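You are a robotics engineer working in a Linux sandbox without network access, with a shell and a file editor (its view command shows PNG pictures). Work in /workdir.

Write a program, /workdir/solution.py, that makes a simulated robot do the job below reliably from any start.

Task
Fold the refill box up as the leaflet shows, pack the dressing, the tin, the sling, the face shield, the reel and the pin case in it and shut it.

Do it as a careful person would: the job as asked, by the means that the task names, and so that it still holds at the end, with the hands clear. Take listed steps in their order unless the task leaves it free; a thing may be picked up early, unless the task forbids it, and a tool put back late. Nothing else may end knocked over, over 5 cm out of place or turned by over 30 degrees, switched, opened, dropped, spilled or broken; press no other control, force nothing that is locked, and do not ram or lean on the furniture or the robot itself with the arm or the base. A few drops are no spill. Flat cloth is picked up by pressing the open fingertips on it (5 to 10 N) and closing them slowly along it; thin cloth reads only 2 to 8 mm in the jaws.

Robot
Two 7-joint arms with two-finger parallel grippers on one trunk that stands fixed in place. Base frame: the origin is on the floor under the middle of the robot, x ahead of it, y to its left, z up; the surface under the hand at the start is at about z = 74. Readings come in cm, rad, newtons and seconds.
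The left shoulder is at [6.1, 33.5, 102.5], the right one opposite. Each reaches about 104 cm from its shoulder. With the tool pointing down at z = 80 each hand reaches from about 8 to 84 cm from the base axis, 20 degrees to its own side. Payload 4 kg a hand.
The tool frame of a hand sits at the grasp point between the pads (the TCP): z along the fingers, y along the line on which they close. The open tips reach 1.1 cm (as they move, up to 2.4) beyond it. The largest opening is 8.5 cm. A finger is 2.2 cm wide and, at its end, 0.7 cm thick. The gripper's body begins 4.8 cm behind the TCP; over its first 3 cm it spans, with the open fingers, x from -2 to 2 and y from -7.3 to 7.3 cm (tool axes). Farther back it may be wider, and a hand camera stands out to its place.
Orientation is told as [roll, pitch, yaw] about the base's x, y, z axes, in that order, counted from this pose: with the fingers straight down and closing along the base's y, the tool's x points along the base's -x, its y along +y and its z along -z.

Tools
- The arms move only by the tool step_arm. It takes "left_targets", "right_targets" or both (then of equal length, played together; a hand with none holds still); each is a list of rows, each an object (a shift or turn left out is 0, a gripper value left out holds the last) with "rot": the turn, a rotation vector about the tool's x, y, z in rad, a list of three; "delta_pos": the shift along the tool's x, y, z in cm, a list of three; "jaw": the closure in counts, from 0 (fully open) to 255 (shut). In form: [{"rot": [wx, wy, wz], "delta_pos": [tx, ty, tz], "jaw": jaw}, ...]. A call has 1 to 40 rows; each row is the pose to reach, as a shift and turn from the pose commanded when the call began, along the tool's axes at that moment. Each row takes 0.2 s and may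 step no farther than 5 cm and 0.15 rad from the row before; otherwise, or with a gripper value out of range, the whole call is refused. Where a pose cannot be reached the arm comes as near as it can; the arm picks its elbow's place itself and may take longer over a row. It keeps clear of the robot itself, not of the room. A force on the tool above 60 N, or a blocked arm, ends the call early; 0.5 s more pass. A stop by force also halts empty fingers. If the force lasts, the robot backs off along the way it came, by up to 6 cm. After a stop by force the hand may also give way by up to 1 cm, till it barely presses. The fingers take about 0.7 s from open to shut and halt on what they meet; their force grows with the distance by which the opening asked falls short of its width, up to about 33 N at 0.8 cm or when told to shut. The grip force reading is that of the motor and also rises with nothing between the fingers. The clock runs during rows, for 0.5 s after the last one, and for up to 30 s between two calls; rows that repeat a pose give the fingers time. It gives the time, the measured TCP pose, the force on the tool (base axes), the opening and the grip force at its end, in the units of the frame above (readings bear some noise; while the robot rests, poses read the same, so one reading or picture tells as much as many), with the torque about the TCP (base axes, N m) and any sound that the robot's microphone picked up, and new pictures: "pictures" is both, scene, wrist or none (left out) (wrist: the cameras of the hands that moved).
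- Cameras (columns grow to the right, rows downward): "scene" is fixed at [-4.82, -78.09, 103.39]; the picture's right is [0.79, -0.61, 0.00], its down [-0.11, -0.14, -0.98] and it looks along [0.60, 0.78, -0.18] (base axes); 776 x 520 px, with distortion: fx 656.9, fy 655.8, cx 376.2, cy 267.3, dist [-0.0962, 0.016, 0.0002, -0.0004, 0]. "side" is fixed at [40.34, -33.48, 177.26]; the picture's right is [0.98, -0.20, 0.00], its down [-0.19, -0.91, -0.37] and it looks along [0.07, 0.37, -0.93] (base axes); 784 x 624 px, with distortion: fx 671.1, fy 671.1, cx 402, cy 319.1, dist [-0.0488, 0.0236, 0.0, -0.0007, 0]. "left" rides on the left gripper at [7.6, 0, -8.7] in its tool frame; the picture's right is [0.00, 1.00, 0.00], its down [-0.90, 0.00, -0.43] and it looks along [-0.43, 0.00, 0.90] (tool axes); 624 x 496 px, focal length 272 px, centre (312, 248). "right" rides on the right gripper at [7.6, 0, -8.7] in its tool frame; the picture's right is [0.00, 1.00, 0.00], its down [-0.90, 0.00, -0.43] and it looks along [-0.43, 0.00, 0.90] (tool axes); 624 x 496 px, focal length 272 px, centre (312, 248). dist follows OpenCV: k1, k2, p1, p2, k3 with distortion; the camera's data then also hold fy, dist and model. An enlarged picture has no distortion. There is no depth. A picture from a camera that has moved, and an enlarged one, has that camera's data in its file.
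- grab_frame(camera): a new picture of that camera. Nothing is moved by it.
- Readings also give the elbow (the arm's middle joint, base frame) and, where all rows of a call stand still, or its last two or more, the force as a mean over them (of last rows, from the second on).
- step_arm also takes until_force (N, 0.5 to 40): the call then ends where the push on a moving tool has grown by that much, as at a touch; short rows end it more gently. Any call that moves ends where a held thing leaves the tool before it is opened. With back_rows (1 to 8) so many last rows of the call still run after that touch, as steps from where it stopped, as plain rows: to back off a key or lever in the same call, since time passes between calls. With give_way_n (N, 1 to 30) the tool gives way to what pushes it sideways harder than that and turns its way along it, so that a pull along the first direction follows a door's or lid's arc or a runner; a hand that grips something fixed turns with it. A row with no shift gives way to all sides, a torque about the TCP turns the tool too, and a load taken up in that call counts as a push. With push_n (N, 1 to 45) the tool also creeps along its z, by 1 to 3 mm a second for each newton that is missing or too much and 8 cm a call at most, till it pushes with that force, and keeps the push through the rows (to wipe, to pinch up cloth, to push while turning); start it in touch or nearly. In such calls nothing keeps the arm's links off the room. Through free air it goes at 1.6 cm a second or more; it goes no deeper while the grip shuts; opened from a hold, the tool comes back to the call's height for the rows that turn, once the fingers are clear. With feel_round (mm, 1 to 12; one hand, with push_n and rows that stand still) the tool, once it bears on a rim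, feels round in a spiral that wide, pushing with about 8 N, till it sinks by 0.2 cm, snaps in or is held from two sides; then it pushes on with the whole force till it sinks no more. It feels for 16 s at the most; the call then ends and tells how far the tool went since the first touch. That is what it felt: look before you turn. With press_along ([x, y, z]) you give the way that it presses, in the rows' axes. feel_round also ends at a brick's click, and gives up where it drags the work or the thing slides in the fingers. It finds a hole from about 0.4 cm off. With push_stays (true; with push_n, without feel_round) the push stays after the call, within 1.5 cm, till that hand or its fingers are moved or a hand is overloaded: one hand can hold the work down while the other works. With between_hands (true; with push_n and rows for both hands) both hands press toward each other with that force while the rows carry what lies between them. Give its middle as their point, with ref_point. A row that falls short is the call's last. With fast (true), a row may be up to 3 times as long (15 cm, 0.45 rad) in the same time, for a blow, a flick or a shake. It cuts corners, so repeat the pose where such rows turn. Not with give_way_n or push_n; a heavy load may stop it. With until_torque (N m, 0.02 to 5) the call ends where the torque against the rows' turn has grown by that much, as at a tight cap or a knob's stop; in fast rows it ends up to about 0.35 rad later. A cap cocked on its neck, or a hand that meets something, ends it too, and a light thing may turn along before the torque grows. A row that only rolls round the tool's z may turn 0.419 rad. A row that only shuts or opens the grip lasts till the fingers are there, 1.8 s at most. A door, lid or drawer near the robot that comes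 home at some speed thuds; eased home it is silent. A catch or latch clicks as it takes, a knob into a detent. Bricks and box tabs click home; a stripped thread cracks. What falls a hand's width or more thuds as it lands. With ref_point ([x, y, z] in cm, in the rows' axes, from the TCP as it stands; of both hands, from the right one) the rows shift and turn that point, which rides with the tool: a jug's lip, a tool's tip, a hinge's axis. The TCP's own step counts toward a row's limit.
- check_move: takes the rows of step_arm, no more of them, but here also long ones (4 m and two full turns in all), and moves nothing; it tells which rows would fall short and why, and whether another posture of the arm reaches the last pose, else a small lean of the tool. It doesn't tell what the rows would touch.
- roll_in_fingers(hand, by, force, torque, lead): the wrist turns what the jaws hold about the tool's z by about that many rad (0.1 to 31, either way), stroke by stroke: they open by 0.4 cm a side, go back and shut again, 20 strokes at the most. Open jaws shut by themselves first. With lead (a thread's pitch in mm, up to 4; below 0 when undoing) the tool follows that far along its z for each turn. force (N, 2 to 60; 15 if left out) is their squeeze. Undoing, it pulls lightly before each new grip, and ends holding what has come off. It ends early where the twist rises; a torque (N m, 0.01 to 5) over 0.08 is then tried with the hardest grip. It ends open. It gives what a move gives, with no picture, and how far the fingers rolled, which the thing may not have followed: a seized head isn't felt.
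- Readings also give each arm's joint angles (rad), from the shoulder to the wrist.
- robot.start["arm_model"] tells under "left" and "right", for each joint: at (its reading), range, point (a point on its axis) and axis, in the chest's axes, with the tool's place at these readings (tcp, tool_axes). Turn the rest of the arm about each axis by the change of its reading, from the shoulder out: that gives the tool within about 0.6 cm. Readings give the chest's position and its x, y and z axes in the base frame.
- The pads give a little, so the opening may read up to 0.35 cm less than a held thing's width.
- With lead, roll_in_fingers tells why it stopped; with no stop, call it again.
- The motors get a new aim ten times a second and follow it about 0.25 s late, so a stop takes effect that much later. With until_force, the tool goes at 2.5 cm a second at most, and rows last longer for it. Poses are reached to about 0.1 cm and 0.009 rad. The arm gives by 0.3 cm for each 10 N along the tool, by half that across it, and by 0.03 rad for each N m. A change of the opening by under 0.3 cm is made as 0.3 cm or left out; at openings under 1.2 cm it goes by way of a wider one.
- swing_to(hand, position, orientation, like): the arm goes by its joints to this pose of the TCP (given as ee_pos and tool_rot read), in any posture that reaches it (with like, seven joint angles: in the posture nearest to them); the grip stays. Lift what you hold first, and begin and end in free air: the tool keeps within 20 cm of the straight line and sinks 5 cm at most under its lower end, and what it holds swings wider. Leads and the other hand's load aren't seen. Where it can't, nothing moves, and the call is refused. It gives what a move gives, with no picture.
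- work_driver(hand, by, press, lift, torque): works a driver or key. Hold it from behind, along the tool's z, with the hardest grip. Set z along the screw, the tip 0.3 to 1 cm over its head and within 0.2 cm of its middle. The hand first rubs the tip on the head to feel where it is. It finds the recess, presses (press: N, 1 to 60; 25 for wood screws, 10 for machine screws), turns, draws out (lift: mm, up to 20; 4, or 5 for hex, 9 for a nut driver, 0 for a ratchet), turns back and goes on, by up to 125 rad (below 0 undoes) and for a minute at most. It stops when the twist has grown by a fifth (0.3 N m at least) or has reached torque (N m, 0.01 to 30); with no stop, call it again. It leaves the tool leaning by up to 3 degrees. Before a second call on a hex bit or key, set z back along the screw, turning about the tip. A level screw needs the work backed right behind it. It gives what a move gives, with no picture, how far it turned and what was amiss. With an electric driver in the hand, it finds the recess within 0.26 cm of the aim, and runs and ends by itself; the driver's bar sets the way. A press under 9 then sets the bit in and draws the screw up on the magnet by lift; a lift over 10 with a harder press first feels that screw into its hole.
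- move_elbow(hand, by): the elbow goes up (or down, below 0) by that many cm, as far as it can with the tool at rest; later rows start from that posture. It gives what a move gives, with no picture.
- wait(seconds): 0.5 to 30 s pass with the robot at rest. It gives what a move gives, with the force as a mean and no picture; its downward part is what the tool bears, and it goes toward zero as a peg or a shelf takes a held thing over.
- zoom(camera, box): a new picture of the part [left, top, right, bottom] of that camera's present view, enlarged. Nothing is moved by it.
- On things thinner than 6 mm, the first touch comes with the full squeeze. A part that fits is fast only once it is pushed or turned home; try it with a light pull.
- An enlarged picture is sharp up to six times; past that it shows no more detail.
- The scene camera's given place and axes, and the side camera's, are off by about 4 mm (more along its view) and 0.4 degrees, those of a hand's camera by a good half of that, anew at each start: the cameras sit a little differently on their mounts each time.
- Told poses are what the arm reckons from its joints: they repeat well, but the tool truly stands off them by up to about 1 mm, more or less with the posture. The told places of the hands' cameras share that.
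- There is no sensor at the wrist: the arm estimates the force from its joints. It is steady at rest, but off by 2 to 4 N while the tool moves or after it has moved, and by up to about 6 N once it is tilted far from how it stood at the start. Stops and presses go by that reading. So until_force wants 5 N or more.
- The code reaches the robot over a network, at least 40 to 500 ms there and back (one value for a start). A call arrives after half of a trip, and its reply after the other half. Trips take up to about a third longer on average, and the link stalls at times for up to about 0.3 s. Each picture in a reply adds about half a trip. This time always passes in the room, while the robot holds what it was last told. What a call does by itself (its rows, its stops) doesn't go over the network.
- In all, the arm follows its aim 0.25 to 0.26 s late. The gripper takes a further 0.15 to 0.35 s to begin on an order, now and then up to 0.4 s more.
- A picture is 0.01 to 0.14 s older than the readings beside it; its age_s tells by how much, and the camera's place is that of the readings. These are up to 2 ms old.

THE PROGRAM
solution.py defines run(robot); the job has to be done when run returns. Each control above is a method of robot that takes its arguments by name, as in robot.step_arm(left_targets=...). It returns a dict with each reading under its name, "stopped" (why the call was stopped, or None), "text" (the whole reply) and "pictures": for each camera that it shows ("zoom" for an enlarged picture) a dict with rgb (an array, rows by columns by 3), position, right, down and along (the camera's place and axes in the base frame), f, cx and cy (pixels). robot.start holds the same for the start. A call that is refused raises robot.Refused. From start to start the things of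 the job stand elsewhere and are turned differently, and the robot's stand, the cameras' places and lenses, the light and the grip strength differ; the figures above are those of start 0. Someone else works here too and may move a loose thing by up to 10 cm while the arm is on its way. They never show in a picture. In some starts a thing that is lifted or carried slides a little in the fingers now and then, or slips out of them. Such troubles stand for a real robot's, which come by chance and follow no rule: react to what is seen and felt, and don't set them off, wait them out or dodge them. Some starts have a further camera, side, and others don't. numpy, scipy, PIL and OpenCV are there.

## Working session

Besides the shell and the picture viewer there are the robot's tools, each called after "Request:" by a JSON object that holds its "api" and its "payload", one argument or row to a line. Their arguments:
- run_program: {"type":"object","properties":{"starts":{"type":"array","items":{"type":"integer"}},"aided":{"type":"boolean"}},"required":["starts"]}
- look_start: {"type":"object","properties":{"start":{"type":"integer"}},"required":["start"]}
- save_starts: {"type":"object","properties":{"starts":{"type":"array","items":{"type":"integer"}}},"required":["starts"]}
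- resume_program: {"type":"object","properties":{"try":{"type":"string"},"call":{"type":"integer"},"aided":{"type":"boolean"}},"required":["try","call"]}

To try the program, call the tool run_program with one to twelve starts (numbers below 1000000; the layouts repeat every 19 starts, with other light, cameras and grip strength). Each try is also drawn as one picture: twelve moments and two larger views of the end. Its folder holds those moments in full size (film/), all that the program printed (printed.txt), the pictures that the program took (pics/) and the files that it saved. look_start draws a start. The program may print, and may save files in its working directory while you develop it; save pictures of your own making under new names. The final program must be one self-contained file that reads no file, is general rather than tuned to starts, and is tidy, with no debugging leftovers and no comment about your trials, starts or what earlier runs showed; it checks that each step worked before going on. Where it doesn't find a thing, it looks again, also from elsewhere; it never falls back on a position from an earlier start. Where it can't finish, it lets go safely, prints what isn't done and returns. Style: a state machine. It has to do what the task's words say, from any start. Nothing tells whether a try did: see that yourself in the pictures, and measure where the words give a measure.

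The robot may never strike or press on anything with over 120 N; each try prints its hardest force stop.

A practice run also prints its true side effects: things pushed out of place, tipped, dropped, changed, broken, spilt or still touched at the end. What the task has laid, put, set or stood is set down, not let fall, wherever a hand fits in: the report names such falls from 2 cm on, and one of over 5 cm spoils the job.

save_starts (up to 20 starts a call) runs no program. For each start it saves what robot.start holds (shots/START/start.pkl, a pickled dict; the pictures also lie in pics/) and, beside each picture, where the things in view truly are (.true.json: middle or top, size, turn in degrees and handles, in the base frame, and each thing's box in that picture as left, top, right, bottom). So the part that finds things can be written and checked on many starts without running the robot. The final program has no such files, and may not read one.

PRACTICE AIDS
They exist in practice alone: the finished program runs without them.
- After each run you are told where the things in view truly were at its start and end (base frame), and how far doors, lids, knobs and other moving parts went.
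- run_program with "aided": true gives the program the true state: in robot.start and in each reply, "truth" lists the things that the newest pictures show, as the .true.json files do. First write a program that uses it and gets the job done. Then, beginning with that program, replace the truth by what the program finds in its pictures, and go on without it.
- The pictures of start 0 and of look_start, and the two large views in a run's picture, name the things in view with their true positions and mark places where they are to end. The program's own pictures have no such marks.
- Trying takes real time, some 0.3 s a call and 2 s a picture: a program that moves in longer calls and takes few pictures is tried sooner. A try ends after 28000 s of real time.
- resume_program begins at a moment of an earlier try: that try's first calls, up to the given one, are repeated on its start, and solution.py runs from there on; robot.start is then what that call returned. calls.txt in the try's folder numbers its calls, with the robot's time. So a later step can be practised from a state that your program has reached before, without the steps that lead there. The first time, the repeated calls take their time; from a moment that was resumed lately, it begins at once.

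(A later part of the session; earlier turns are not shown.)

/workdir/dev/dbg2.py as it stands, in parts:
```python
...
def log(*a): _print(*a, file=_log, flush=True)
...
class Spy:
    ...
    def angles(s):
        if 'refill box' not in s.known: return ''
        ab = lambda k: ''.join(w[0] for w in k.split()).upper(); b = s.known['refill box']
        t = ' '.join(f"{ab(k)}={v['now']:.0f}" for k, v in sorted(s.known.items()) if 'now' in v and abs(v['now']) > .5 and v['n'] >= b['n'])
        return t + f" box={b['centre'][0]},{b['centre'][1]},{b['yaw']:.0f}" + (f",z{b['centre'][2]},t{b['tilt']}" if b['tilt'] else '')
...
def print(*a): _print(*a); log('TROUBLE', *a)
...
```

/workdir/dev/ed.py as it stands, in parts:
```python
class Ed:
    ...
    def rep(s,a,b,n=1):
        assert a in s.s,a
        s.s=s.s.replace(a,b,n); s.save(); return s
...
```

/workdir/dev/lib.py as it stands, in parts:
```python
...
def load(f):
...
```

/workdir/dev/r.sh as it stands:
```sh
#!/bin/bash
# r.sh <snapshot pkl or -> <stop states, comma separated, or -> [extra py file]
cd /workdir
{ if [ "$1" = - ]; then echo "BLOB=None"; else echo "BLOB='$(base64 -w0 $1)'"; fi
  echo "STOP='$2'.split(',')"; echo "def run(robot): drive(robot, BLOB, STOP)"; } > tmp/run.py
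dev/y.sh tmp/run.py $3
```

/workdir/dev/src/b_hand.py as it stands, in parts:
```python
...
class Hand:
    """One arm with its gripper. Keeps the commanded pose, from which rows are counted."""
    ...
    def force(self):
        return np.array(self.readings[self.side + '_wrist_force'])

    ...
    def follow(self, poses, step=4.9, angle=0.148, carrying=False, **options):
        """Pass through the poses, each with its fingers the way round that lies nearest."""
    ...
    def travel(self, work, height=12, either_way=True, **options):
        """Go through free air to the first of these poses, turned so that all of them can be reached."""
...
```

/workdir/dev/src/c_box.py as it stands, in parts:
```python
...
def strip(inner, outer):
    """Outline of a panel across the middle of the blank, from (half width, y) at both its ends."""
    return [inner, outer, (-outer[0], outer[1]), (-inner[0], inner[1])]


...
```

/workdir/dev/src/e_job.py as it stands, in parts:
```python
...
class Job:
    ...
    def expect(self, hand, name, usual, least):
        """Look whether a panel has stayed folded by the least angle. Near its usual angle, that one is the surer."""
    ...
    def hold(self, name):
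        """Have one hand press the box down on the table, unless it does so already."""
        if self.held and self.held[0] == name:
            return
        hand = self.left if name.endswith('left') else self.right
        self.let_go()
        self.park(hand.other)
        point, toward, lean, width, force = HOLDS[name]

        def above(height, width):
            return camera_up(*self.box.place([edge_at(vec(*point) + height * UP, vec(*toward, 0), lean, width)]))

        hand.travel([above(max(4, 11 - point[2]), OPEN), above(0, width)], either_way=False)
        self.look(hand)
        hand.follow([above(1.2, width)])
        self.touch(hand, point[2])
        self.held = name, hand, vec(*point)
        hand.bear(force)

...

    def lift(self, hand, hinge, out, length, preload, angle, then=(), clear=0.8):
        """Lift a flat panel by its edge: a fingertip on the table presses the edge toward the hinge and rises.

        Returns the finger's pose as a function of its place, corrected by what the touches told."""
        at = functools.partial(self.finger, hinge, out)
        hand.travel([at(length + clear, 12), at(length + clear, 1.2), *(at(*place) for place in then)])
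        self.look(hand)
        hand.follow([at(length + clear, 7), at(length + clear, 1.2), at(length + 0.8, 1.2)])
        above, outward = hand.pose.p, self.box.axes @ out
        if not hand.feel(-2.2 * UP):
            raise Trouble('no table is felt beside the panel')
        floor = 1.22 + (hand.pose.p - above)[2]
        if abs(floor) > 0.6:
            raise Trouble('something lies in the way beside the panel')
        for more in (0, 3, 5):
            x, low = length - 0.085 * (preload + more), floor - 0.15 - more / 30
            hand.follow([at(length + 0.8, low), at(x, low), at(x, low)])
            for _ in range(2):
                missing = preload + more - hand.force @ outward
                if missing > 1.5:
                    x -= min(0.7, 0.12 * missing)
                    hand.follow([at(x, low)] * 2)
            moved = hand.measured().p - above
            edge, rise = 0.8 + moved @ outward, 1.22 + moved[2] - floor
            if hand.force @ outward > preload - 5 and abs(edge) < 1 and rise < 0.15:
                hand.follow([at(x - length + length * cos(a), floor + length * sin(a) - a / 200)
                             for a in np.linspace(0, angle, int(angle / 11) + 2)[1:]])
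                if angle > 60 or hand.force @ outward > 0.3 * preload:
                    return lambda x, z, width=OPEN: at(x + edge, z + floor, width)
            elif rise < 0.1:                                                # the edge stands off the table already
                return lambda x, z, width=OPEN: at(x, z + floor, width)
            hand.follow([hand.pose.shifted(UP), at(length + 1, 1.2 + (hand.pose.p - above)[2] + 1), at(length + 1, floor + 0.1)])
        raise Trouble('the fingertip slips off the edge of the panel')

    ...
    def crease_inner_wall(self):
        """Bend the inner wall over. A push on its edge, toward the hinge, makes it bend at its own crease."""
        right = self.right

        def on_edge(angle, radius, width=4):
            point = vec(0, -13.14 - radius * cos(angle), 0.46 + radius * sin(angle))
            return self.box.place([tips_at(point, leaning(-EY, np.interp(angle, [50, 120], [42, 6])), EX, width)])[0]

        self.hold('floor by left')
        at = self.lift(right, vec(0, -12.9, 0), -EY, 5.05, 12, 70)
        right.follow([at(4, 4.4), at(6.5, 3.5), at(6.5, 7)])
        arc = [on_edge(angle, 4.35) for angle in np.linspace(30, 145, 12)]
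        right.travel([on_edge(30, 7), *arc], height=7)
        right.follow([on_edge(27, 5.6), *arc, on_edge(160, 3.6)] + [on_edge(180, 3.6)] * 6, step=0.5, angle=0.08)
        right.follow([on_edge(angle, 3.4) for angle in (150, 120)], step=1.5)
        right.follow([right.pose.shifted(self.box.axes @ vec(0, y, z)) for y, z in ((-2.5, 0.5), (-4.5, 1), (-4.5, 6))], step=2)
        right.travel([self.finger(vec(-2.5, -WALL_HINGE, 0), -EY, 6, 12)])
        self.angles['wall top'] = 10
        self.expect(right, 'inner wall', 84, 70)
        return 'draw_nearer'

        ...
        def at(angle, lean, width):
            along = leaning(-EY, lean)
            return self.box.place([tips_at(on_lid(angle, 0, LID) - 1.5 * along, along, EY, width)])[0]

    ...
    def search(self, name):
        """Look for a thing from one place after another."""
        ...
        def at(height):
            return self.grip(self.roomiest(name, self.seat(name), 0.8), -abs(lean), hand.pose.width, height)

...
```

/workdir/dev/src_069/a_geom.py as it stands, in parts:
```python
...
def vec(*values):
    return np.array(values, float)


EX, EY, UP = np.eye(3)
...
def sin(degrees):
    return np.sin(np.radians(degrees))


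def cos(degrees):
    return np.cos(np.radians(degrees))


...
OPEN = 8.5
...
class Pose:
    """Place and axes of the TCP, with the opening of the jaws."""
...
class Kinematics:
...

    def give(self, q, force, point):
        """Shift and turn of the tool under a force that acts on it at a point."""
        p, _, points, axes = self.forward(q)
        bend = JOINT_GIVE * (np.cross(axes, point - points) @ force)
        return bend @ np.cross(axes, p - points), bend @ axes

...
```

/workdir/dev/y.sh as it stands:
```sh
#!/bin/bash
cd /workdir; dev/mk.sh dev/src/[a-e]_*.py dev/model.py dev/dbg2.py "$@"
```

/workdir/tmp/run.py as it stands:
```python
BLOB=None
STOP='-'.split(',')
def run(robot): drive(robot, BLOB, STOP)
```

```bash
cd /workdir; python3 - <<'P'
import re,glob,numpy as np,collections
rows=collections.defaultdict(list)
for d in sorted(glob.glob('runs/07[123]_*')):
    L=open(d+'/log.txt').read().split('\n'); st=None;k=0
    for i,l in enumerate(L):
        if 'STATE' in l: st=l.split('STATE ')[1].split()[0];k=0
        if 'feel/shift' in l and '/lift' in L[i+1] :
            m=re.search(r'\|(\w) e=\[(.*?)\] F=\[(.*?)\].*z=(\S+)',L[i+1]); 
            e=np.array(m[2].split(),float);F=np.array(m[3].split(),float)
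            rows[(st,k,m[1])].append((d[-7:].replace('start','').strip('_tar'),e[2],F[2],np.hypot(*F[:2]),float(m[4])));k+=1
for key,v in rows.items():
    print(key); print('   ',' '.join(f'{a[0][-2:]}:{a[4]:.2f}/{a[2]:.0f}' for a in v))
P
grep -h -A8 'STATE crease_inner_wall' runs/07[123]_*/log.txt | grep 'inner_wall/lift' | grep 'IW=' | sed -E 's/.*\|r //; s/w=.*z=/z=/; s/(L|R)[BF]E=[0-9]+ //g'
```

```text
('crease_ears', 0, 'l')
    11:0.01/-1 18:0.13/1 5:0.03/3 6:-0.00/1 8:0.01/1 9:0.04/3 1:0.00/3 10:-0.03/1 12:0.05/-0 5:0.04/1 6:0.01/1 8:0.04/1 13:0.05/0 14:0.00/2 15:0.02/2 16:0.03/1 17:0.03/1
('crease_ears', 1, 'l')
    11:0.00/1 18:0.16/3 5:0.02/4 6:0.01/3 8:-0.00/1 9:0.03/4 1:0.00/5 10:-0.01/3 12:0.03/2 5:0.01/4 6:0.01/3 8:0.01/0 13:-0.01/1 14:-0.02/4 15:-0.03/2 16:0.01/4 17:-0.01/2
('crease_ears', 2, 'l')
    11:0.02/2 18:0.07/0 5:-0.02/2 6:0.03/6 8:0.01/3 9:0.04/5 1:0.00/5 10:-0.00/2 12:-0.00/3 5:0.00/4 6:-0.01/4 8:0.02/3 13:-0.00/3 14:0.02/4 15:0.03/4 16:0.03/3 17:0.01/4
('crease_ears', 3, 'r')
    11:-0.07/8 18:-0.07/5 5:0.07/7 6:0.01/4 8:-0.01/3 9:0.02/5 1:0.02/4 10:0.11/6 12:-0.00/3 5:0.06/6 6:-0.02/5 8:-0.02/4 13:-0.01/5 14:0.03/6 15:0.06/4 16:-0.01/5 17:0.00/6
('crease_inner_wall', 0, 'r')
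    11:-0.07/6 18:-0.07/6 18:-0.08/3 5:0.06/5 6:0.01/5 6:-0.01/4 6:-0.01/2 6:0.01/3 6:-0.00/5 6:0.01/4 6:0.02/2 6:0.01/3 8:0.01/2 8:-0.03/2 9:-0.00/4 1:0.01/5 10:0.07/6 12:-0.00/6 5:0.07/5 6:0.02/5 8:-0.01/5 13:-0.03/6 14:0.01/5 15:0.07/7 16:0.00/6 17:0.01/6
('raise_front_wall', 0, 'r')
    11:-0.10/9 18:-0.09/7 5:0.06/8 8:-0.03/6 9:0.00/7 1:0.01/6 10:0.08/8 12:-0.01/8 5:0.07/7 6:0.01/5 8:-0.01/5 13:-0.04/8 14:0.00/7 15:0.07/8 16:-0.02/6 17:0.02/6
('raise_near_side', 0, 'r')
    11:-0.09/5 18:-0.07/2 5:0.08/6 8:-0.02/4 9:-0.00/5 1:0.01/4 10:0.11/6 12:0.00/3 5:0.08/5 6:-0.00/5 8:0.02/3 13:-0.01/6 14:0.01/2 15:0.07/4 16:0.02/4 17:0.03/5
('stand_walls', 0, 'l')
    11:0.18/-1 18:0.29/-1 5:0.05/0 8:0.14/-0 9:0.24/1 1:0.07/2 10:0.12/0 12:0.20/-1 5:0.11/0 6:0.18/0 8:0.22/-0 13:0.18/-1 14:0.19/-0 15:0.22/1 16:0.22/1 17:0.21/1
('crease_wings', 0, 'l')
    11:0.26/-2 18:0.40/0 5:0.23/2 9:0.24/1 1:0.21/1 10:0.21/-0 12:0.23/0 5:0.22/2 6:0.26/1 6:0.38/2 8:0.20/-0 13:0.23/-2 14:0.21/0 15:0.26/0 16:0.15/0 17:0.22/1
('crease_wings', 1, 'l')
    11:0.01/4 18:0.08/5 5:0.03/8 9:0.04/6 1:-0.00/7 10:0.01/5 12:0.04/3 5:0.00/7 8:0.00/5 13:0.01/4 14:0.02/5 15:-0.00/5 16:0.01/6 17:-0.01/6
('crease_flap', 0, 'l')
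    11:0.02/-0 18:0.15/1 5:0.02/1 9:0.03/3 1:0.02/2 10:-0.00/1 12:0.03/1 5:0.02/2 8:0.01/2 13:0.01/-0 14:0.03/3 15:0.03/2 16:0.04/-0 17:0.01/2
e=[ 0.1  -0.16  0.3 ] F=[-1.1 -5.5  7.6] z=4.69 IW=62 WT=21 box=47.2,16.0,-1
e=[ 0.26 -0.4   0.37] F=[ 0.3 -5.4  4.6] z=4.75 IW=41 WT=36 box=48.1,32.9,0
e=[ 0.06 -0.12 -0.  ] F=[-0.7 -0.4  1.6] z=1.19 IW=18 WT=15 box=48.1,32.8,0
e=[ 0.22 -0.36  0.28] F=[ 0.7 -5.2  7.4] z=4.85 IW=53 WT=26 box=47.1,25.5,-1
e=[ 0.23 -0.39  0.46] F=[ 3.  -7.4  6.5] z=4.95 IW=47 WT=27 box=56.2,31.6,0
e=[ 0.09 -0.01  0.03] F=[ 0.4 -1.9 -0.5] z=1.23 IW=20 WT=9 box=56.2,31.6,0
e=[-0.01 -0.    0.05] F=[ 0.5  0.9 -0.3] z=1.25 IW=21 WT=10 box=56.2,31.6,0
e=[-0.03 -0.07  0.01] F=[ 0.3  0.7 -0.7] z=1.20 IW=20 WT=10 box=56.2,31.6,0
e=[ 0.   -0.04 -0.01] F=[ 1.  -1.2  0. ] z=1.20 IW=20 WT=10 box=56.2,31.6,0
e=[-0.06 -0.06  0.07] F=[ 0.3 -0.7 -0.5] z=1.26 IW=21 WT=10 box=56.3,31.6,-1
e=[-0.07 -0.05  0.08] F=[1.6 0.1 0.1] z=1.29 IW=20 WT=10 box=56.3,31.6,-1
e=[-0.01 -0.1  -0.  ] F=[ 1.   1.3 -0.7] z=1.19 IW=20 WT=10 box=56.3,31.6,-1
e=[ 0.08 -0.52  0.29] F=[-1.  -8.   5.8] z=4.77 IW=47 WT=30 box=56.0,16.5,1
e=[-0.    0.06  0.04] F=[-0.8 -1.4 -1.7] z=1.22 IW=21 WT=12 box=56.0,16.4,0
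e=[ 0.1  -0.37  0.27] F=[ 0.2 -6.7  5.7] z=4.75 IW=52 WT=26 box=47.3,16.6,-1
e=[ 0.06 -0.16  0.25] F=[-1.3 -4.6  5.1] z=4.75 IW=64 WT=18 box=46.8,16.8,-2
e=[ 0.13 -0.39  0.36] F=[-0.1 -6.4 10.4] z=5.00 IW=53 WT=24 box=48.6,16.5,-1
e=[ 0.14 -0.23  0.39] F=[-1.1 -6.5  6.5] z=4.89 IW=60 WT=20 box=50.0,17.0,2
e=[ 0.2  -0.41  0.43] F=[ 1.  -6.6  7.7] z=4.99 IW=49 WT=27 box=47.2,25.5,-1
e=[ 0.16 -0.51  0.49] F=[ 1.2 -8.   7.3] z=5.04 IW=24 WT=48 box=57.3,30.5,0
e=[-0.   -0.39  0.27] F=[-0.2 -6.7  4.6] z=4.74 IW=56 WT=24 box=55.9,16.5,0
e=[ 0.15 -0.33  0.27] F=[ 0.5 -4.   7.6] z=4.75 IW=58 WT=22 box=47.0,17.3,-1
e=[ 0.11 -0.25  0.24] F=[-0.5 -5.4  6.7] z=4.74 IW=61 WT=20 box=47.1,19.2,-1
e=[ 0.17 -0.29  0.31] F=[ 0.3 -5.7  5.2] z=4.85 IW=59 WT=22 box=47.9,24.5,-1
e=[ 0.2  -0.25  0.31] F=[ 0.  -4.1  5.9] z=4.80 IW=53 WT=27 box=47.0,27.2,-2
e=[ 0.15 -0.23  0.27] F=[-1.4 -4.8  6.8] z=4.78 IW=63 WT=19 box=49.3,16.6,0
```

```bash
cd /workdir; cat dev/ed.py; cp -r dev/src dev/src_073; python3 - <<'P'
exec(open('/workdir/dev/ed.py').read()); e=Ed('e')
e.rep('''    def lift(self, hand, hinge, out, length, preload, angle, then=(), clear=0.8):
        """Lift a flat panel by its edge: a fingertip on the table presses the edge toward the hinge and rises.
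''','''    def lift(self, hand, hinge, out, length, preload, angle, then=(), sink=0.005):
        """Lift a flat panel by its edge: a fingertip on the table presses the edge toward the hinge and rises.
        It stays under the edge's arc by the sink (cm a degree), and so keeps pressing toward the hinge.
''')
e.rep('hand.travel([at(length + clear, 12), at(length + clear, 1.2),','hand.travel([at(length + 0.8, 12), at(length + 0.8, 1.2),')
e.rep('hand.follow([at(length + clear, 7), at(length + clear, 1.2), at(length + 0.8, 1.2)])','hand.follow([at(length + 0.8, 7), at(length + 0.8, 1.2), at(length + 0.8, 1.2)])')
e.rep('''            if hand.force @ outward > preload - 5 and abs(edge) < 1 and rise < 0.15:
''','''            push, down = hand.force @ outward, hand.force[2]
            if push > preload - 5 and abs(edge) < 1 and (rise < 0.15 or push > down + 7):
''')
e.rep('length * sin(a) - a / 200)','length * sin(a) - a * sink)')
e.rep('-EY, 5.05, 12, 70)','-EY, 5.05, 12, 70, sink=0.011)')
P
grep -n "clear=" dev/src/e_job.py; dev/r.sh runs/072_start6/s086.pkl draw_nearer; cat dev/noway.py
```

```text
class Ed:
    def __init__(s,n): import glob; s.p=glob.glob(f'/workdir/dev/src/{n}_*.py')[0] if len(n)==1 else n; s.s=open(s.p).read()
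    def rep(s,a,b,n=1):
        assert a in s.s,a
        s.s=s.s.replace(a,b,n); s.save(); return s
    def between(s,a,b,new):
        i=s.s.index(a); j=s.s.index(b,i); s.s=s.s[:i]+new+s.s[j:]; s.save(); return s
    def save(s): open(s.p,'w').write(s.s)
exec(open('/workdir/dev/lib.py').read())
d=pickle.load(open(sys.argv[1],'rb')); R=d['readings']
H={s:Hand(None,R,s) for s in ('left','right')}; H['left'].other,H['right'].other=H['right'],H['left']
h=H[d['side']]; P=lambda x: Pose(**x[1]); h.pose=P(d['pose']); h.other.pose=P(d['other']); work=[P(x) for x in d['work']]; h.walls=d['walls']
print(h.side,'at',h.pose.p,h.joints,'other',h.other.pose.p,h.other.joints,'first',work[0].p,work[0].R[:,2],'last',work[-1].p)
for poses in (work,[q.flipped() for q in work]):
    for lw in (0,1):
        path=h.flight(poses[0],d['k'].get('height',12),lw,0*UP); q=h.joints; g=[]
        for i,p in enumerate(path[1:-1:2]+poses):
            q0=q; q=h.arm.solve(p,q)
            if q is None: print('  fail at',i-len(path[1:-1:2]),p.p,q0); break
            g.append(gap(h.arm.balls(p,q),h.other.balls()))
        print(len(path),np.round(g,0),q)
```

Request:
{"api": "resume_program", "payload": {
  "try": "072_start6",
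  "call": 86,
  "aided": true
}}

```text
start 6: the program ran to its end; ended at 233 s after 45 calls; force stops 0; side effects: rf is still touched; picture: runs/074_start6/film.png
truly, at the start (base frame, cm): refill box middle [59.9, 40.0, 74.1], turned 1.0 degrees; dressing middle [43.3, -9.2, 75.3], turned 142.0 degrees; refill box inside top [59.9, 40.2, 74.3], turned 1.0 degrees; tin middle [50.4, -15.2, 75.3], turned 135.0 degrees; sling middle [48.8, -2.6, 75.4], turned 145.0 degrees; face shield middle [54.3, 4.0, 75.3], turned 137.0 degrees; reel middle [56.0, -8.7, 75.2], turned 138.0 degrees; pin case middle [61.5, -2.1, 75.2], turned 141.0 degrees; refill tray middle [52.4, -5.6, 74.6], turned 140.0 degrees; refill box left front ear middle [47.1, 29.5, 74.1], turned to -0.0 degrees (shut 90.0, open 0.0); refill box inner wall middle [60.3, 24.4, 74.1], turned to -0.0 degrees (shut 90.0, open 0.0); refill box wall top middle [60.2, 27.1, 74.1], turned to -0.0 degrees (shut 90.0, open 0.0); refill box front wall middle [60.2, 29.9, 74.1], turned to -0.0 degrees (shut 90.0, open 0.0); refill box left side middle [46.8, 39.8, 74.1], turned to 0.0 degrees (shut 90.0, open 0.0)
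truly, at the end (base frame, cm): refill box middle [57.4, 30.5, 74.1], turned 0.0 degrees; dressing middle [43.3, -9.2, 75.3], turned 142.0 degrees; refill box inside top [57.4, 30.7, 74.3], turned 0.0 degrees; tin middle [50.4, -15.2, 75.3], turned 135.0 degrees; sling middle [48.8, -2.6, 75.4], turned 145.0 degrees; face shield middle [54.3, 4.0, 75.3], turned 137.0 degrees; reel middle [56.0, -8.7, 75.2], turned 138.0 degrees; pin case middle [61.5, -2.1, 75.2], turned 141.0 degrees; refill box back wall middle [57.5, 40.6, 74.2], turned to 0.0 degrees (shut 90.0, open 0.0); refill box right back ear middle [70.5, 37.8, 76.9], turned to 88.2 degrees (shut 90.0, open 0.0); refill box right side middle [70.5, 30.4, 74.2], turned to 0.0 degrees (shut 90.0, open 0.0); refill box inner wall middle [57.3, 17.4, 76.6], turned to 85.5 degrees (shut 90.0, open 0.0); refill box front wall middle [57.3, 20.4, 74.1], turned to -0.0 degrees (shut 90.0, open 0.0); refill box wall top middle [57.3, 17.6, 74.2], turned to 7.6 degrees (shut 90.0, open 0.0); refill box left front ear middle [44.2, 23.2, 77.1], turned to 87.9 degrees (shut 90.0, open 0.0); refill box lid middle [57.5, 50.2, 74.2], turned to -0.0 degrees (shut 90.0, open 0.0)
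truly, parts that move: refill box left front ear turns from 90 (shut) to 0 (open) degrees: -0 at the start, -0 to 172 on the way, 87.9 at the end; refill box inner wall turns from 90 (shut) to 0 (open) degrees: -0 at the start, -0 to 154.5 on the way, 85.5 at the end; refill box wall top turns from 90 (shut) to 0 (open) degrees: -0 at the start, -0 to 19.1 on the way, 7.6 at the end; refill box front wall turns from 90 (shut) to 0 (open) degrees: -0 at the start, -0 to 0.7 on the way, -0 at the end; refill box left side turns from 90 (shut) to 0 (open) degrees: 0 at the start, 0 to 0 on the way, 0 at the end; refill box right front ear turns from 90 (shut) to 0 (open) degrees: -0 at the start, -0 to 172 on the way, 88 at the end; refill box right side turns from 90 (shut) to 0 (open) degrees: 0 at the start, 0 to 0.2 on the way, 0 at the end; refill box right lid wing turns from 90 (shut) to 0 (open) degrees: 0 at the start, 0 to 0 on the way, 0 at the end
crease_inner_wall: the inner wall stands at 17 degrees
```

```bash
cd /workdir; sed -E 's/(L|R)[BF]E=[0-9]+ //g' runs/074_start6/log.txt | cut -c1-170
```

```text
[86] STATE crease_inner_wall t=140 box=57.2,30.3,0
[87]   travel/travel t=143 |r e=[-0.05  0.01 -0.05] F=[ 1.   0.2 -0.2] w=8.47 g=0 z=11.92 box=57.2,30.3,0
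[88] LOOK [57.23 30.32 -0.44] err [ 0.03  0.02 -0.44] 0.97 995
[89]   crease_inner_wall/lift t=145 |r e=[ 0.03 -0.04 -0.03] F=[ 0.3 -0.2  0. ] w=8.47 g=0 z=1.14 box=57.2,30.3,0
[90]   feel/shift t=147 |r e=[0. 0. 0.] F=[ 2.8 -0.5  1.4] w=8.47 g=1 z=0.02 box=57.2,30.3,0
[91]   crease_inner_wall/lift t=148 |r e=[ 0.17 -0.88 -0.01] F=[ -1.1 -14.6   3.1] w=8.55 g=2 z=-0.00 box=57.2,30.4,0
[92]   crease_inner_wall/lift t=150 |r e=[ 0.25 -0.48  0.56] F=[ 1.  -5.8  6.8] w=8.51 g=2 z=4.64 IW=58 WT=19 box=57.3,30.6,0
[93]   step/crease_inner_wall t=151 |r e=[-0.03 -0.04  0.06] F=[-0.6  0.8 -0.5] w=8.47 g=0 z=7.10 IW=26 WT=7 box=57.3,30.6,0
[94]   travel/travel t=156 |r e=[ 0.06 -0.06 -0.07] F=[ 1.6  0.6 -0.8] w=4.00 g=0 z=3.15 IW=26 WT=7 box=57.3,30.6,0
[96]   step/crease_inner_wall t=165 |r e=[ 0.04 -0.09 -0.05] F=[ 1.9 -1.   1.9] w=4.00 g=0 z=0.29 IW=26 WT=7 box=57.3,30.6,0
[97]   step/crease_inner_wall t=166 |r e=[ 0.02 -0.06 -0.07] F=[ 0.3 -0.9  0.8] w=4.00 g=0 z=3.21 IW=26 WT=7 box=57.3,30.6,0
[98]   step/crease_inner_wall t=169 |r e=[ 0.02  0.01 -0.01] F=[-1.1 -0.1 -1.2] w=4.00 g=0 z=9.27 IW=26 WT=7 box=57.3,30.5,0
[99]   travel/travel t=172 |r e=[-0.    0.   -0.01] F=[ 1.  -0.9  0.2] w=8.51 g=0 z=11.98 IW=26 WT=7 box=57.3,30.5,0
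[100] LOOK [57.33 30.6  -0.19] err [ 0.03  0.1  -0.19] 0.99 1029 inner wall=17(26)
TROUBLE crease_inner_wall: the inner wall stands at 17 degrees
[100] STATE recover t=172 IW=26 WT=7 box=57.3,30.5,0
[101]   recover/clear_hands t=175 |r e=[ 0.04 -0.07  0.01] F=[-0.6 -0.2 -0.8] w=8.51 g=0 z=15.59 IW=26 box=57.3,30.5,0
      (102 step_arm) stopped in row 2 (left hand): the held thing left the tool; the commanded pose is now the measured one
[103]   clear_hands/release t=177 |l e=[-0.01  0.    0.04] F=[-0.4 -1.4  1.3] w=5.03 g=0 z=3.22 IW=26 box=57.3,30.4,0
[104]   recover/clear_hands t=180 |l e=[-0.02  0.03 -0.07] F=[ 0.  -1.   1.9] w=6.25 g=0 z=14.79 IW=26 WT=7 box=57.3,30.4,0
[105]   travel/travel t=183 |r e=[ 0.   -0.08  0.08] F=[1.5 0.2 0.3] w=8.51 g=0 z=21.96 box=57.3,30.4,0
[106]   travel/travel t=186 |l e=[-0.01 -0.07 -0.01] F=[-0.6 -2.6  2. ] w=8.51 g=0 z=22.87 IW=26 box=57.3,30.4,0
[108]   travel/travel t=189 |l e=[-0.03 -0.02 -0.01] F=[-0.9 -1.3  2.3] w=8.51 g=0 z=22.88 IW=26 box=57.3,30.4,0
[110]   travel/travel t=191 |l e=[-0.07 -0.04 -0.03] F=[ 1.  -2.8  1.7] w=8.51 g=0 z=22.85 IW=26 WT=7 box=57.3,30.4,0
[111] LOOK [57.25 30.23 -0.19] err [-0.05 -0.17 -0.19] 1.00 3776 front wall=-1(0) wall top=24(7) inner wall=0(26)
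[111] STATE crease_inner_wall t=191 IW=26 WT=7 box=57.3,30.4,0
[112]   travel/travel t=196 |l e=[-0.05  0.07 -0.1 ] F=[ 0.2 -1.   1.6] w=8.51 g=0 z=10.89 box=57.3,30.4,0
[113] LOOK [57.3  30.23 -0.38] err [ 0.   -0.17 -0.38] 0.99 1443
[114]   crease_inner_wall/hold t=197 |l e=[ 0.02 -0.   -0.08] F=[ 0.1 -1.1  1.5] w=5.03 g=0 z=1.42 box=57.3,30.4,0
[115]   feel/shift t=199 |l e=[0. 0. 0.] F=[ 1.  -1.4  3.1] w=5.03 g=0 z=0.28 box=57.3,30.4,0
[116]   hold/bear t=200 |l e=[0. 0. 0.] F=[-2.5 -3.2 33.6] w=5.25 g=7 z=0.21 box=57.3,30.4,0
[117]   travel/travel t=203 |r e=[-0.14 -0.01  0.04] F=[ 1.8 -0.6 -0.2] w=8.51 g=0 z=12.04 IW=26 WT=7 box=57.3,30.4,0
[118] LOOK [57.25 30.63 -0.25] err [-0.05  0.23 -0.25] 0.97 999
[119]   crease_inner_wall/lift t=206 |r e=[-0.02  0.04 -0.05] F=[ 0.  -0.7 -0.3] w=8.51 g=0 z=1.14 IW=26 WT=7 box=57.3,30.4,0
[120]   feel/shift t=207 |r e=[0. 0. 0.] F=[-0.9 -0.4  1.8] w=8.51 g=1 z=0.01 IW=26 WT=7 box=57.3,30.4,0
[121]   crease_inner_wall/lift t=208 |r e=[-0.01 -0.25  0.11] F=[ 0.3 -4.3  4.1] w=8.51 g=0 z=0.01 IW=27 WT=7 box=57.3,30.4,0
[122]   crease_inner_wall/lift t=209 |r e=[ 0.09 -0.2   0.13] F=[ 0.6 -4.6  1.5] w=8.51 g=0 z=0.01 IW=36 WT=10 box=57.3,30.4,0
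[123]   crease_inner_wall/lift t=210 |r e=[ 0.15 -0.3   0.13] F=[ 0.4 -7.5  3.3] w=8.55 g=0 z=0.03 IW=41 WT=13 box=57.3,30.4,0
[124]   step/crease_inner_wall t=212 |r e=[-0.05 -0.05 -0.15] F=[ 0.4  1.4 -2.4] w=8.51 g=0 z=6.87 IW=26 WT=7 box=57.3,30.4,0
[125]   travel/travel t=215 |r e=[-0.02 -0.02 -0.04] F=[ 1.9  0.4 -0.2] w=4.00 g=0 z=3.18 IW=26 WT=7 box=57.3,30.5,0
[127]   step/crease_inner_wall t=224 |r e=[-0.02  0.23  0.5 ] F=[-1.2 -0.6  6.1] w=4.00 g=0 z=0.84 IW=154 WT=19 box=57.4,30.5,0
[128]   step/crease_inner_wall t=227 |r e=[-0.01  0.05  0.02] F=[ 0.4 -0.9  1.2] w=4.00 g=0 z=3.30 FW=1 IW=124 WT=11 box=57.4,30.5,0
[129]   step/crease_inner_wall t=229 |r e=[-0.02  0.1  -0.06] F=[ 0.3 -0.1 -0.8] w=4.00 g=0 z=9.23 IW=86 WT=8 box=57.4,30.5,0
[130]   travel/travel t=233 |r e=[-0.03  0.01 -0.02] F=[ 0.7  0.2 -0.1] w=8.47 g=0 z=11.95 IW=86 WT=8 box=57.4,30.5,0
[131] LOOK [57.4  30.4  -0.62] err [ 0.   -0.1  -0.62] 1.00 931 inner wall=84(86)
[131] STATE draw_nearer t=233 IW=86 WT=8 box=57.4,30.5,0
```

```bash
cd /workdir; python3 - <<'P'
exec(open('/workdir/dev/ed.py').read()); e=Ed('e')
e.rep('point = vec(0, -13.14 - radius * cos(angle), 0.46 + radius * sin(angle))','point = vec(0, -13.17 - radius * cos(angle), 0.4 + radius * sin(angle))')
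e.rep('''        right.follow([at(4, 4.4), at(6.5, 3.5), at(6.5, 7)])
        arc = [on_edge(angle, 4.35) for angle in np.linspace(30, 145, 12)]
''','''        right.follow([at(4, 4.4), at(6.5, 3.5), at(6, 12)])
        self.angles['wall top'] = 8
        self.expect(right, 'inner wall', 25, 0)
        arc = [on_edge(angle, 4.27) for angle in np.linspace(30, 145, 12)]
''')
e.rep('''        self.angles['wall top'] = 10
''','')
P
dev/r.sh runs/072_start6/s086.pkl crease_flap;  python3 dev/noway.py runs/072_start6/noway268.pkl
```

```text
right at [44.   -4.73 97.  ] [ 0.19  0.56 -0.73  1.5   0.39  1.23  2.17] other [44.   47.52 97.  ] [-0.32  0.3   0.07  1.75 -0.02  1.09  0.39] first [56.44 35.89 86.54] [-0.03  0.56 -0.83] last [56.47 35.34 76.66]
  fail at 0 [56.44 35.89 86.54] [ 0.69  1.24 -0.47  0.46  0.04  1.1   0.98]
14 [34. 29. 23. 17. 11.  9.] None
  fail at -13 [47.29  6.03 94.23] [ 0.19  0.78 -0.96  1.35  0.58  1.22  2.99]
36 [36. 35. 33. 32.] None
  fail at -2 [53.33 25.74 89.15] [ 0.39  1.04 -0.95  1.    0.61  1.11  2.99]
14 [34. 29. 23. 19.] None
35 [36. 35. 32. 29. 26. 24. 22. 22. 20. 18. 16. 15. 15. 14. 12. 11. 10. 10. 15.] [ 0.8   1.42  0.13  0.35 -0.66  1.03 -2.07]
```

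Request:
{"api": "resume_program", "payload": {
  "try": "072_start6",
  "call": 86,
  "aided": true
}}

```text
start 6: the program ran to its end; ended at 411 s after 153 calls; force stops 0; side effects: rf lid is still touched; picture: runs/075_start6/film.png
truly, at the start (base frame, cm): refill box middle [59.9, 40.0, 74.1], turned 1.0 degrees; dressing middle [43.3, -9.2, 75.3], turned 142.0 degrees; refill box inside top [59.9, 40.2, 74.3], turned 1.0 degrees; tin middle [50.4, -15.2, 75.3], turned 135.0 degrees; sling middle [48.8, -2.6, 75.4], turned 145.0 degrees; face shield middle [54.3, 4.0, 75.3], turned 137.0 degrees; reel middle [56.0, -8.7, 75.2], turned 138.0 degrees; pin case middle [61.5, -2.1, 75.2], turned 141.0 degrees; refill tray middle [52.4, -5.6, 74.6], turned 140.0 degrees; refill box left front ear middle [47.1, 29.5, 74.1], turned to -0.0 degrees (shut 90.0, open 0.0); refill box inner wall middle [60.3, 24.4, 74.1], turned to -0.0 degrees (shut 90.0, open 0.0); refill box wall top middle [60.2, 27.1, 74.1], turned to -0.0 degrees (shut 90.0, open 0.0); refill box front wall middle [60.2, 29.9, 74.1], turned to -0.0 degrees (shut 90.0, open 0.0); refill box left side middle [46.8, 39.8, 74.1], turned to 0.0 degrees (shut 90.0, open 0.0)
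truly, at the end (base frame, cm): refill box middle [57.3, 20.9, 74.2], turned 0.0 degrees; dressing middle [43.3, -9.2, 75.3], turned 142.0 degrees; tin middle [50.4, -15.2, 75.3], turned 135.0 degrees; sling middle [48.8, -2.6, 75.4], turned 145.0 degrees; face shield middle [54.3, 4.0, 75.3], turned 137.0 degrees; reel middle [56.0, -8.7, 75.2], turned 138.0 degrees; pin case middle [61.5, -2.1, 75.2], turned 141.0 degrees; refill box back wall middle [57.3, 31.1, 74.1], turned to -0.1 degrees (shut 90.0, open 0.0); refill box lid middle [57.3, 40.7, 74.1], turned to 0.1 degrees (shut 90.0, open 0.0); refill box left back ear middle [49.3, 28.3, 76.6], turned to 87.7 degrees (shut 90.0, open 0.0); refill box right back ear middle [65.2, 28.4, 76.6], turned to 87.9 degrees (shut 90.0, open 0.0); refill box left lid wing middle [47.2, 40.9, 76.0], turned to 93.7 degrees (shut 90.0, open 0.0); refill box right lid wing middle [67.3, 41.0, 76.0], turned to 94.4 degrees (shut 90.0, open 0.0); refill box lid flap middle [57.3, 49.8, 74.2], turned to 0.0 degrees (shut 90.0, open 0.0); refill box left side middle [46.6, 20.9, 76.6], turned to 89.0 degrees (shut 90.0, open 0.0); refill box right side middle [68.0, 20.9, 76.6], turned to 89.0 degrees (shut 90.0, open 0.0)
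truly, parts that move: refill box left front ear turns from 90 (shut) to 0 (open) degrees: -0 at the start, -0 to 92.1 on the way, 89.6 at the end; refill box inner wall turns from 90 (shut) to 0 (open) degrees: -0 at the start, -0 to 154.5 on the way, 91.7 at the end; refill box wall top turns from 90 (shut) to 0 (open) degrees: -0 at the start, -0 to 88.8 on the way, 87.5 at the end; refill box front wall turns from 90 (shut) to 0 (open) degrees: -0 at the start, -0 to 90.6 on the way, 89.4 at the end; refill box left side turns from 90 (shut) to 0 (open) degrees: 0 at the start, 0 to 92 on the way, 89 at the end; refill box back wall turns from 90 (shut) to 0 (open) degrees: 0 at the start, -0.1 to 0 on the way, -0.1 at the end; refill box right back ear turns from 90 (shut) to 0 (open) degrees: 88.2 at the start, 87.9 to 88.2 on the way, 87.9 at the end; refill box right side turns from 90 (shut) to 0 (open) degrees: 0 at the start, 0 to 92 on the way, 89 at the end
```

```bash
cd /workdir; sed -E 's/(L|R)[BF]E=[0-9]+ //g' runs/075_start6/log.txt | cut -c1-170 | head -16; dev/g.sh
```

```text
[86] STATE crease_inner_wall t=140 box=57.2,30.3,0
[87]   travel/travel t=143 |r e=[-0.06  0.03 -0.04] F=[ 1.  -0.6  0.4] w=8.47 g=0 z=11.93 box=57.2,30.3,0
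[88] LOOK [57.18 30.32 -0.31] err [-0.02  0.02 -0.31] 0.96 990
[89]   crease_inner_wall/lift t=145 |r e=[-0.01  0.04 -0.1 ] F=[ 1.  -1.1  1. ] w=8.47 g=0 z=1.07 box=57.2,30.3,0
[90]   feel/shift t=147 |r e=[0. 0. 0.] F=[ 1.8 -0.2  2.4] w=8.51 g=1 z=0.04 box=57.2,30.3,0
[91]   crease_inner_wall/lift t=148 |r e=[ 0.15 -0.87 -0.01] F=[ -1.3 -14.8   5. ] w=8.55 g=2 z=-0.01 box=57.2,30.4,0
[92]   crease_inner_wall/lift t=150 |r e=[ 0.27 -0.62  0.66] F=[ 1.6 -8.9  8.4] w=8.55 g=2 z=4.76 IW=51 WT=21 box=57.3,30.7,0
[93]   step/crease_inner_wall t=152 |r e=[-0.04  0.03 -0.01] F=[ 1.4 -0.5 -1.4] w=8.47 g=0 z=12.02 IW=22 WT=7 box=57.3,30.7,0
[94] LOOK [57.3  30.7  -0.31] err [ 0.   -0.   -0.31] 0.98 1015 inner wall=18(22)
[95]   travel/travel t=156 |r e=[ 0.05  0.02 -0.02] F=[ 1.1 -1.5 -0.6] w=4.00 g=0 z=3.14 IW=22 WT=7 box=57.3,30.7,0
[96]   step/crease_inner_wall t=164 |r e=[0.01 0.19 0.54] F=[0.1 0.2 5.5] w=4.00 g=1 z=0.82 IW=154 WT=20 box=57.4,30.7,0
[97]   step/crease_inner_wall t=166 |r e=[-0.02 -0.01  0.01] F=[ 1.4 -1.1  0.5] w=4.00 g=0 z=3.24 IW=122 WT=12 box=57.4,30.7,0
[98]   step/crease_inner_wall t=168 |r e=[-0.01  0.02 -0.06] F=[ 1.5 -0.2 -0.8] w=4.00 g=0 z=9.17 IW=84 WT=8 box=57.4,30.6,0
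[99]   travel/travel t=171 |r e=[-0.03 -0.02 -0.05] F=[ 0.7  0.1 -0.3] w=8.51 g=0 z=11.95 IW=84 WT=8 box=57.4,30.6,0
[100] LOOK [57.35 30.57 -0.31] err [-0.05 -0.03 -0.31] 0.99 944 inner wall=84(84)
[100] STATE draw_nearer t=171 IW=84 WT=8 box=57.4,30.6,0
== runs/075_start6
[114] STATE raise_front_wall t=191 IW=84 box=55.1,28.1,0 
[173] STATE roll_inner_wall t=294 FW=90 IW=80 LS=78 RS=92 WT=6 box=55.6,28.7,1 
[181] STATE press_tabs t=309 FW=91 IW=122 LS=88 RS=92 WT=57 box=55.4,28.5,3 
[196] STATE bring_box t=333 FW=89 IW=92 LS=89 RS=89 WT=88 box=55.0,28.9,6 
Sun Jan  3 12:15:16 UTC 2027
```

```bash
cd /workdir; python3 - <<'P'
exec(open('/workdir/dev/ed.py').read()); e=Ed('e')
e.rep('''        hand.travel([above(max(4, 11 - point[2]), OPEN), above(0, width)], either_way=False)
''','''        while lean < 44 and hand.arm.stretch(above(11, OPEN)) > 71:        # a greater lean reaches farther
            lean += 2
        hand.travel([above(max(4, 11 - point[2]), OPEN), above(0, width)], either_way=False)
''')
a=Ed('a')
a.rep('''    def give(self, q, force, point):''','''    def stretch(self, pose):
        """Distance from the shoulder to the wrist with the tool at this pose."""
        return np.linalg.norm(pose.p + pose.R @ self.R.T @ (self.points[5] - self.tcp) - self.shoulder)

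    def give(self, q, force, point):''')
P
cat > tmp/st.py <<'P'
exec(open('/workdir/dev/lib.py').read())
d=pickle.load(open('runs/072_start6/noway268.pkl','rb')); R=d['readings']
h=Hand(None,R,'right'); print([h.arm.stretch(Pose(**x[1])) for x in d['work']], h.arm.R.T@(h.arm.points[5]-h.arm.tcp))
P
python3 tmp/st.py; ls runs/075_start6/s*.pkl; grep STATE runs/075_start6/log.txt | cut -c1-60; grep -n "^\[" runs/075_start6/calls.txt | head -0; head -3 runs/075_start6/calls.txt; wc -l runs/075_start6/calls.txt
```

```text
[np.float64(73.9022998853315), np.float64(72.89313452000347)] [ -0.    -0.02 -30.95]
runs/075_start6/s086.pkl
runs/075_start6/s100.pkl
runs/075_start6/s114.pkl
runs/075_start6/s128.pkl
runs/075_start6/s142.pkl
runs/075_start6/s173.pkl
runs/075_start6/s181.pkl
runs/075_start6/s196.pkl
runs/075_start6/s208.pkl
runs/075_start6/s239.pkl
[86] STATE crease_inner_wall t=140 LBE=88 LFE=88 RBE=88 RFE=
[100] STATE draw_nearer t=171 IW=84 LFE=88 RBE=88 WT=8 box=5
[114] STATE raise_front_wall t=191 IW=84 LBE=88 LFE=88 box=5
[128] STATE raise_near_side t=215 FW=32 IW=84 RBE=88 RFE=88 
[142] STATE stand_walls t=236 FW=31 LBE=88 LFE=88 LS=45 RBE=
[173] STATE roll_inner_wall t=294 FW=90 IW=80 LFE=92 LS=78 R
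[181] STATE press_tabs t=309 FW=91 IW=122 LFE=90 LS=88 RBE=8
[196] STATE bring_box t=333 FW=89 IW=92 LFE=90 LS=89 RBE=88 
[208] STATE crease_wings t=353 FW=89 IW=92 LBE=88 LFE=90 LS=
[239] STATE crease_flap t=411 LBE=88 LLW=94 LS=89 RBE=88 RLW
1 2.1 s step_arm
2 4.0 s step_arm
3 4.3 s grab_frame
239 runs/075_start6/calls.txt
```

```bash
cd /workdir; dev/r.sh runs/075_start6/s208.pkl -
```

```text
(no output)
```

Request:
{"api": "resume_program", "payload": {
  "try": "075_start6",
  "call": 208,
  "aided": true
}}

```text
start 6: the program ran to its end; ended at 1250 s after 450 calls; force stops 0; side effects: none; picture: runs/076_start6/film.png
truly, at the start (base frame, cm): refill box middle [59.9, 40.0, 74.1], turned 1.0 degrees; dressing middle [43.3, -9.2, 75.3], turned 142.0 degrees; refill box inside top [59.9, 40.2, 74.3], turned 1.0 degrees; tin middle [50.4, -15.2, 75.3], turned 135.0 degrees; sling middle [48.8, -2.6, 75.4], turned 145.0 degrees; face shield middle [54.3, 4.0, 75.3], turned 137.0 degrees; reel middle [56.0, -8.7, 75.2], turned 138.0 degrees; pin case middle [61.5, -2.1, 75.2], turned 141.0 degrees; refill tray middle [52.4, -5.6, 74.6], turned 140.0 degrees; refill box left front ear middle [47.1, 29.5, 74.1], turned to -0.0 degrees (shut 90.0, open 0.0); refill box inner wall middle [60.3, 24.4, 74.1], turned to -0.0 degrees (shut 90.0, open 0.0); refill box wall top middle [60.2, 27.1, 74.1], turned to -0.0 degrees (shut 90.0, open 0.0); refill box front wall middle [60.2, 29.9, 74.1], turned to -0.0 degrees (shut 90.0, open 0.0); refill box left side middle [46.8, 39.8, 74.1], turned to 0.0 degrees (shut 90.0, open 0.0)
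truly, at the end (base frame, cm): refill box middle [57.6, 20.9, 74.1], turned 1.0 degrees; dressing middle [51.6, 18.5, 75.2], turned -180.0 degrees; refill box inside top [57.6, 21.1, 74.3], turned 1.0 degrees; tin middle [58.7, 18.2, 75.2], turned -179.0 degrees; sling middle [63.7, 24.7, 75.3], turned -179.0 degrees; face shield middle [57.4, 24.1, 75.2], turned -179.0 degrees; reel middle [64.9, 18.6, 75.1], turned 138.0 degrees; pin case middle [51.0, 24.7, 75.1], turned -180.0 degrees; refill box wall top middle [57.6, 13.6, 79.1], turned to 86.2 degrees (shut 90.0, open 0.0); refill box front wall middle [57.6, 13.3, 76.6], turned to 89.5 degrees (shut 90.0, open 0.0); refill box inner wall middle [57.6, 13.9, 76.7], turned to 94.3 degrees (shut 90.0, open 0.0); refill box lid flap middle [57.6, 14.4, 76.7], turned to 84.3 degrees (shut 90.0, open 0.0); refill tray middle [52.4, -5.6, 74.6], turned 140.0 degrees; refill box right front ear middle [65.4, 13.7, 76.6], turned to 89.6 degrees (shut 90.0, open 0.0); refill box lid middle [57.5, 21.6, 78.9], turned to 93.9 degrees (shut 90.0, open 0.0); refill box left lid wing middle [47.5, 21.3, 77.0], turned to 93.3 degrees (shut 90.0, open 0.0)
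truly, parts that move: refill box left front ear turns from 90 (shut) to 0 (open) degrees: -0 at the start, -0 to 92.1 on the way, 89.6 at the end; refill box inner wall turns from 90 (shut) to 0 (open) degrees: -0 at the start, -0 to 154.5 on the way, 94.3 at the end; refill box wall top turns from 90 (shut) to 0 (open) degrees: -0 at the start, -0 to 88.8 on the way, 86.2 at the end; refill box front wall turns from 90 (shut) to 0 (open) degrees: -0 at the start, -0 to 90.6 on the way, 89.5 at the end; refill box left side turns from 90 (shut) to 0 (open) degrees: 0 at the start, 0 to 92 on the way, 89.5 at the end; refill box back wall turns from 90 (shut) to 0 (open) degrees: 0 at the start, -0.1 to 90.5 on the way, 87.5 at the end; refill box right back ear turns from 90 (shut) to 0 (open) degrees: 88.2 at the start, 87.9 to 89.7 on the way, 89.4 at the end; refill box right side turns from 90 (shut) to 0 (open) degrees: 0 at the start, 0 to 92 on the way, 89.5 at the end
put: the right hand does not get down
check_lid: no free way for the right hand
check_lid: no free way for the right hand
check_lid: no free way for the right hand
check_lid: no free way for the right hand
check_lid: no free way for the right hand
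check_lid: no free way for the right hand
check_lid: no free way for the right hand
check_lid: no free way for the right hand
Not done: shutting the box
```

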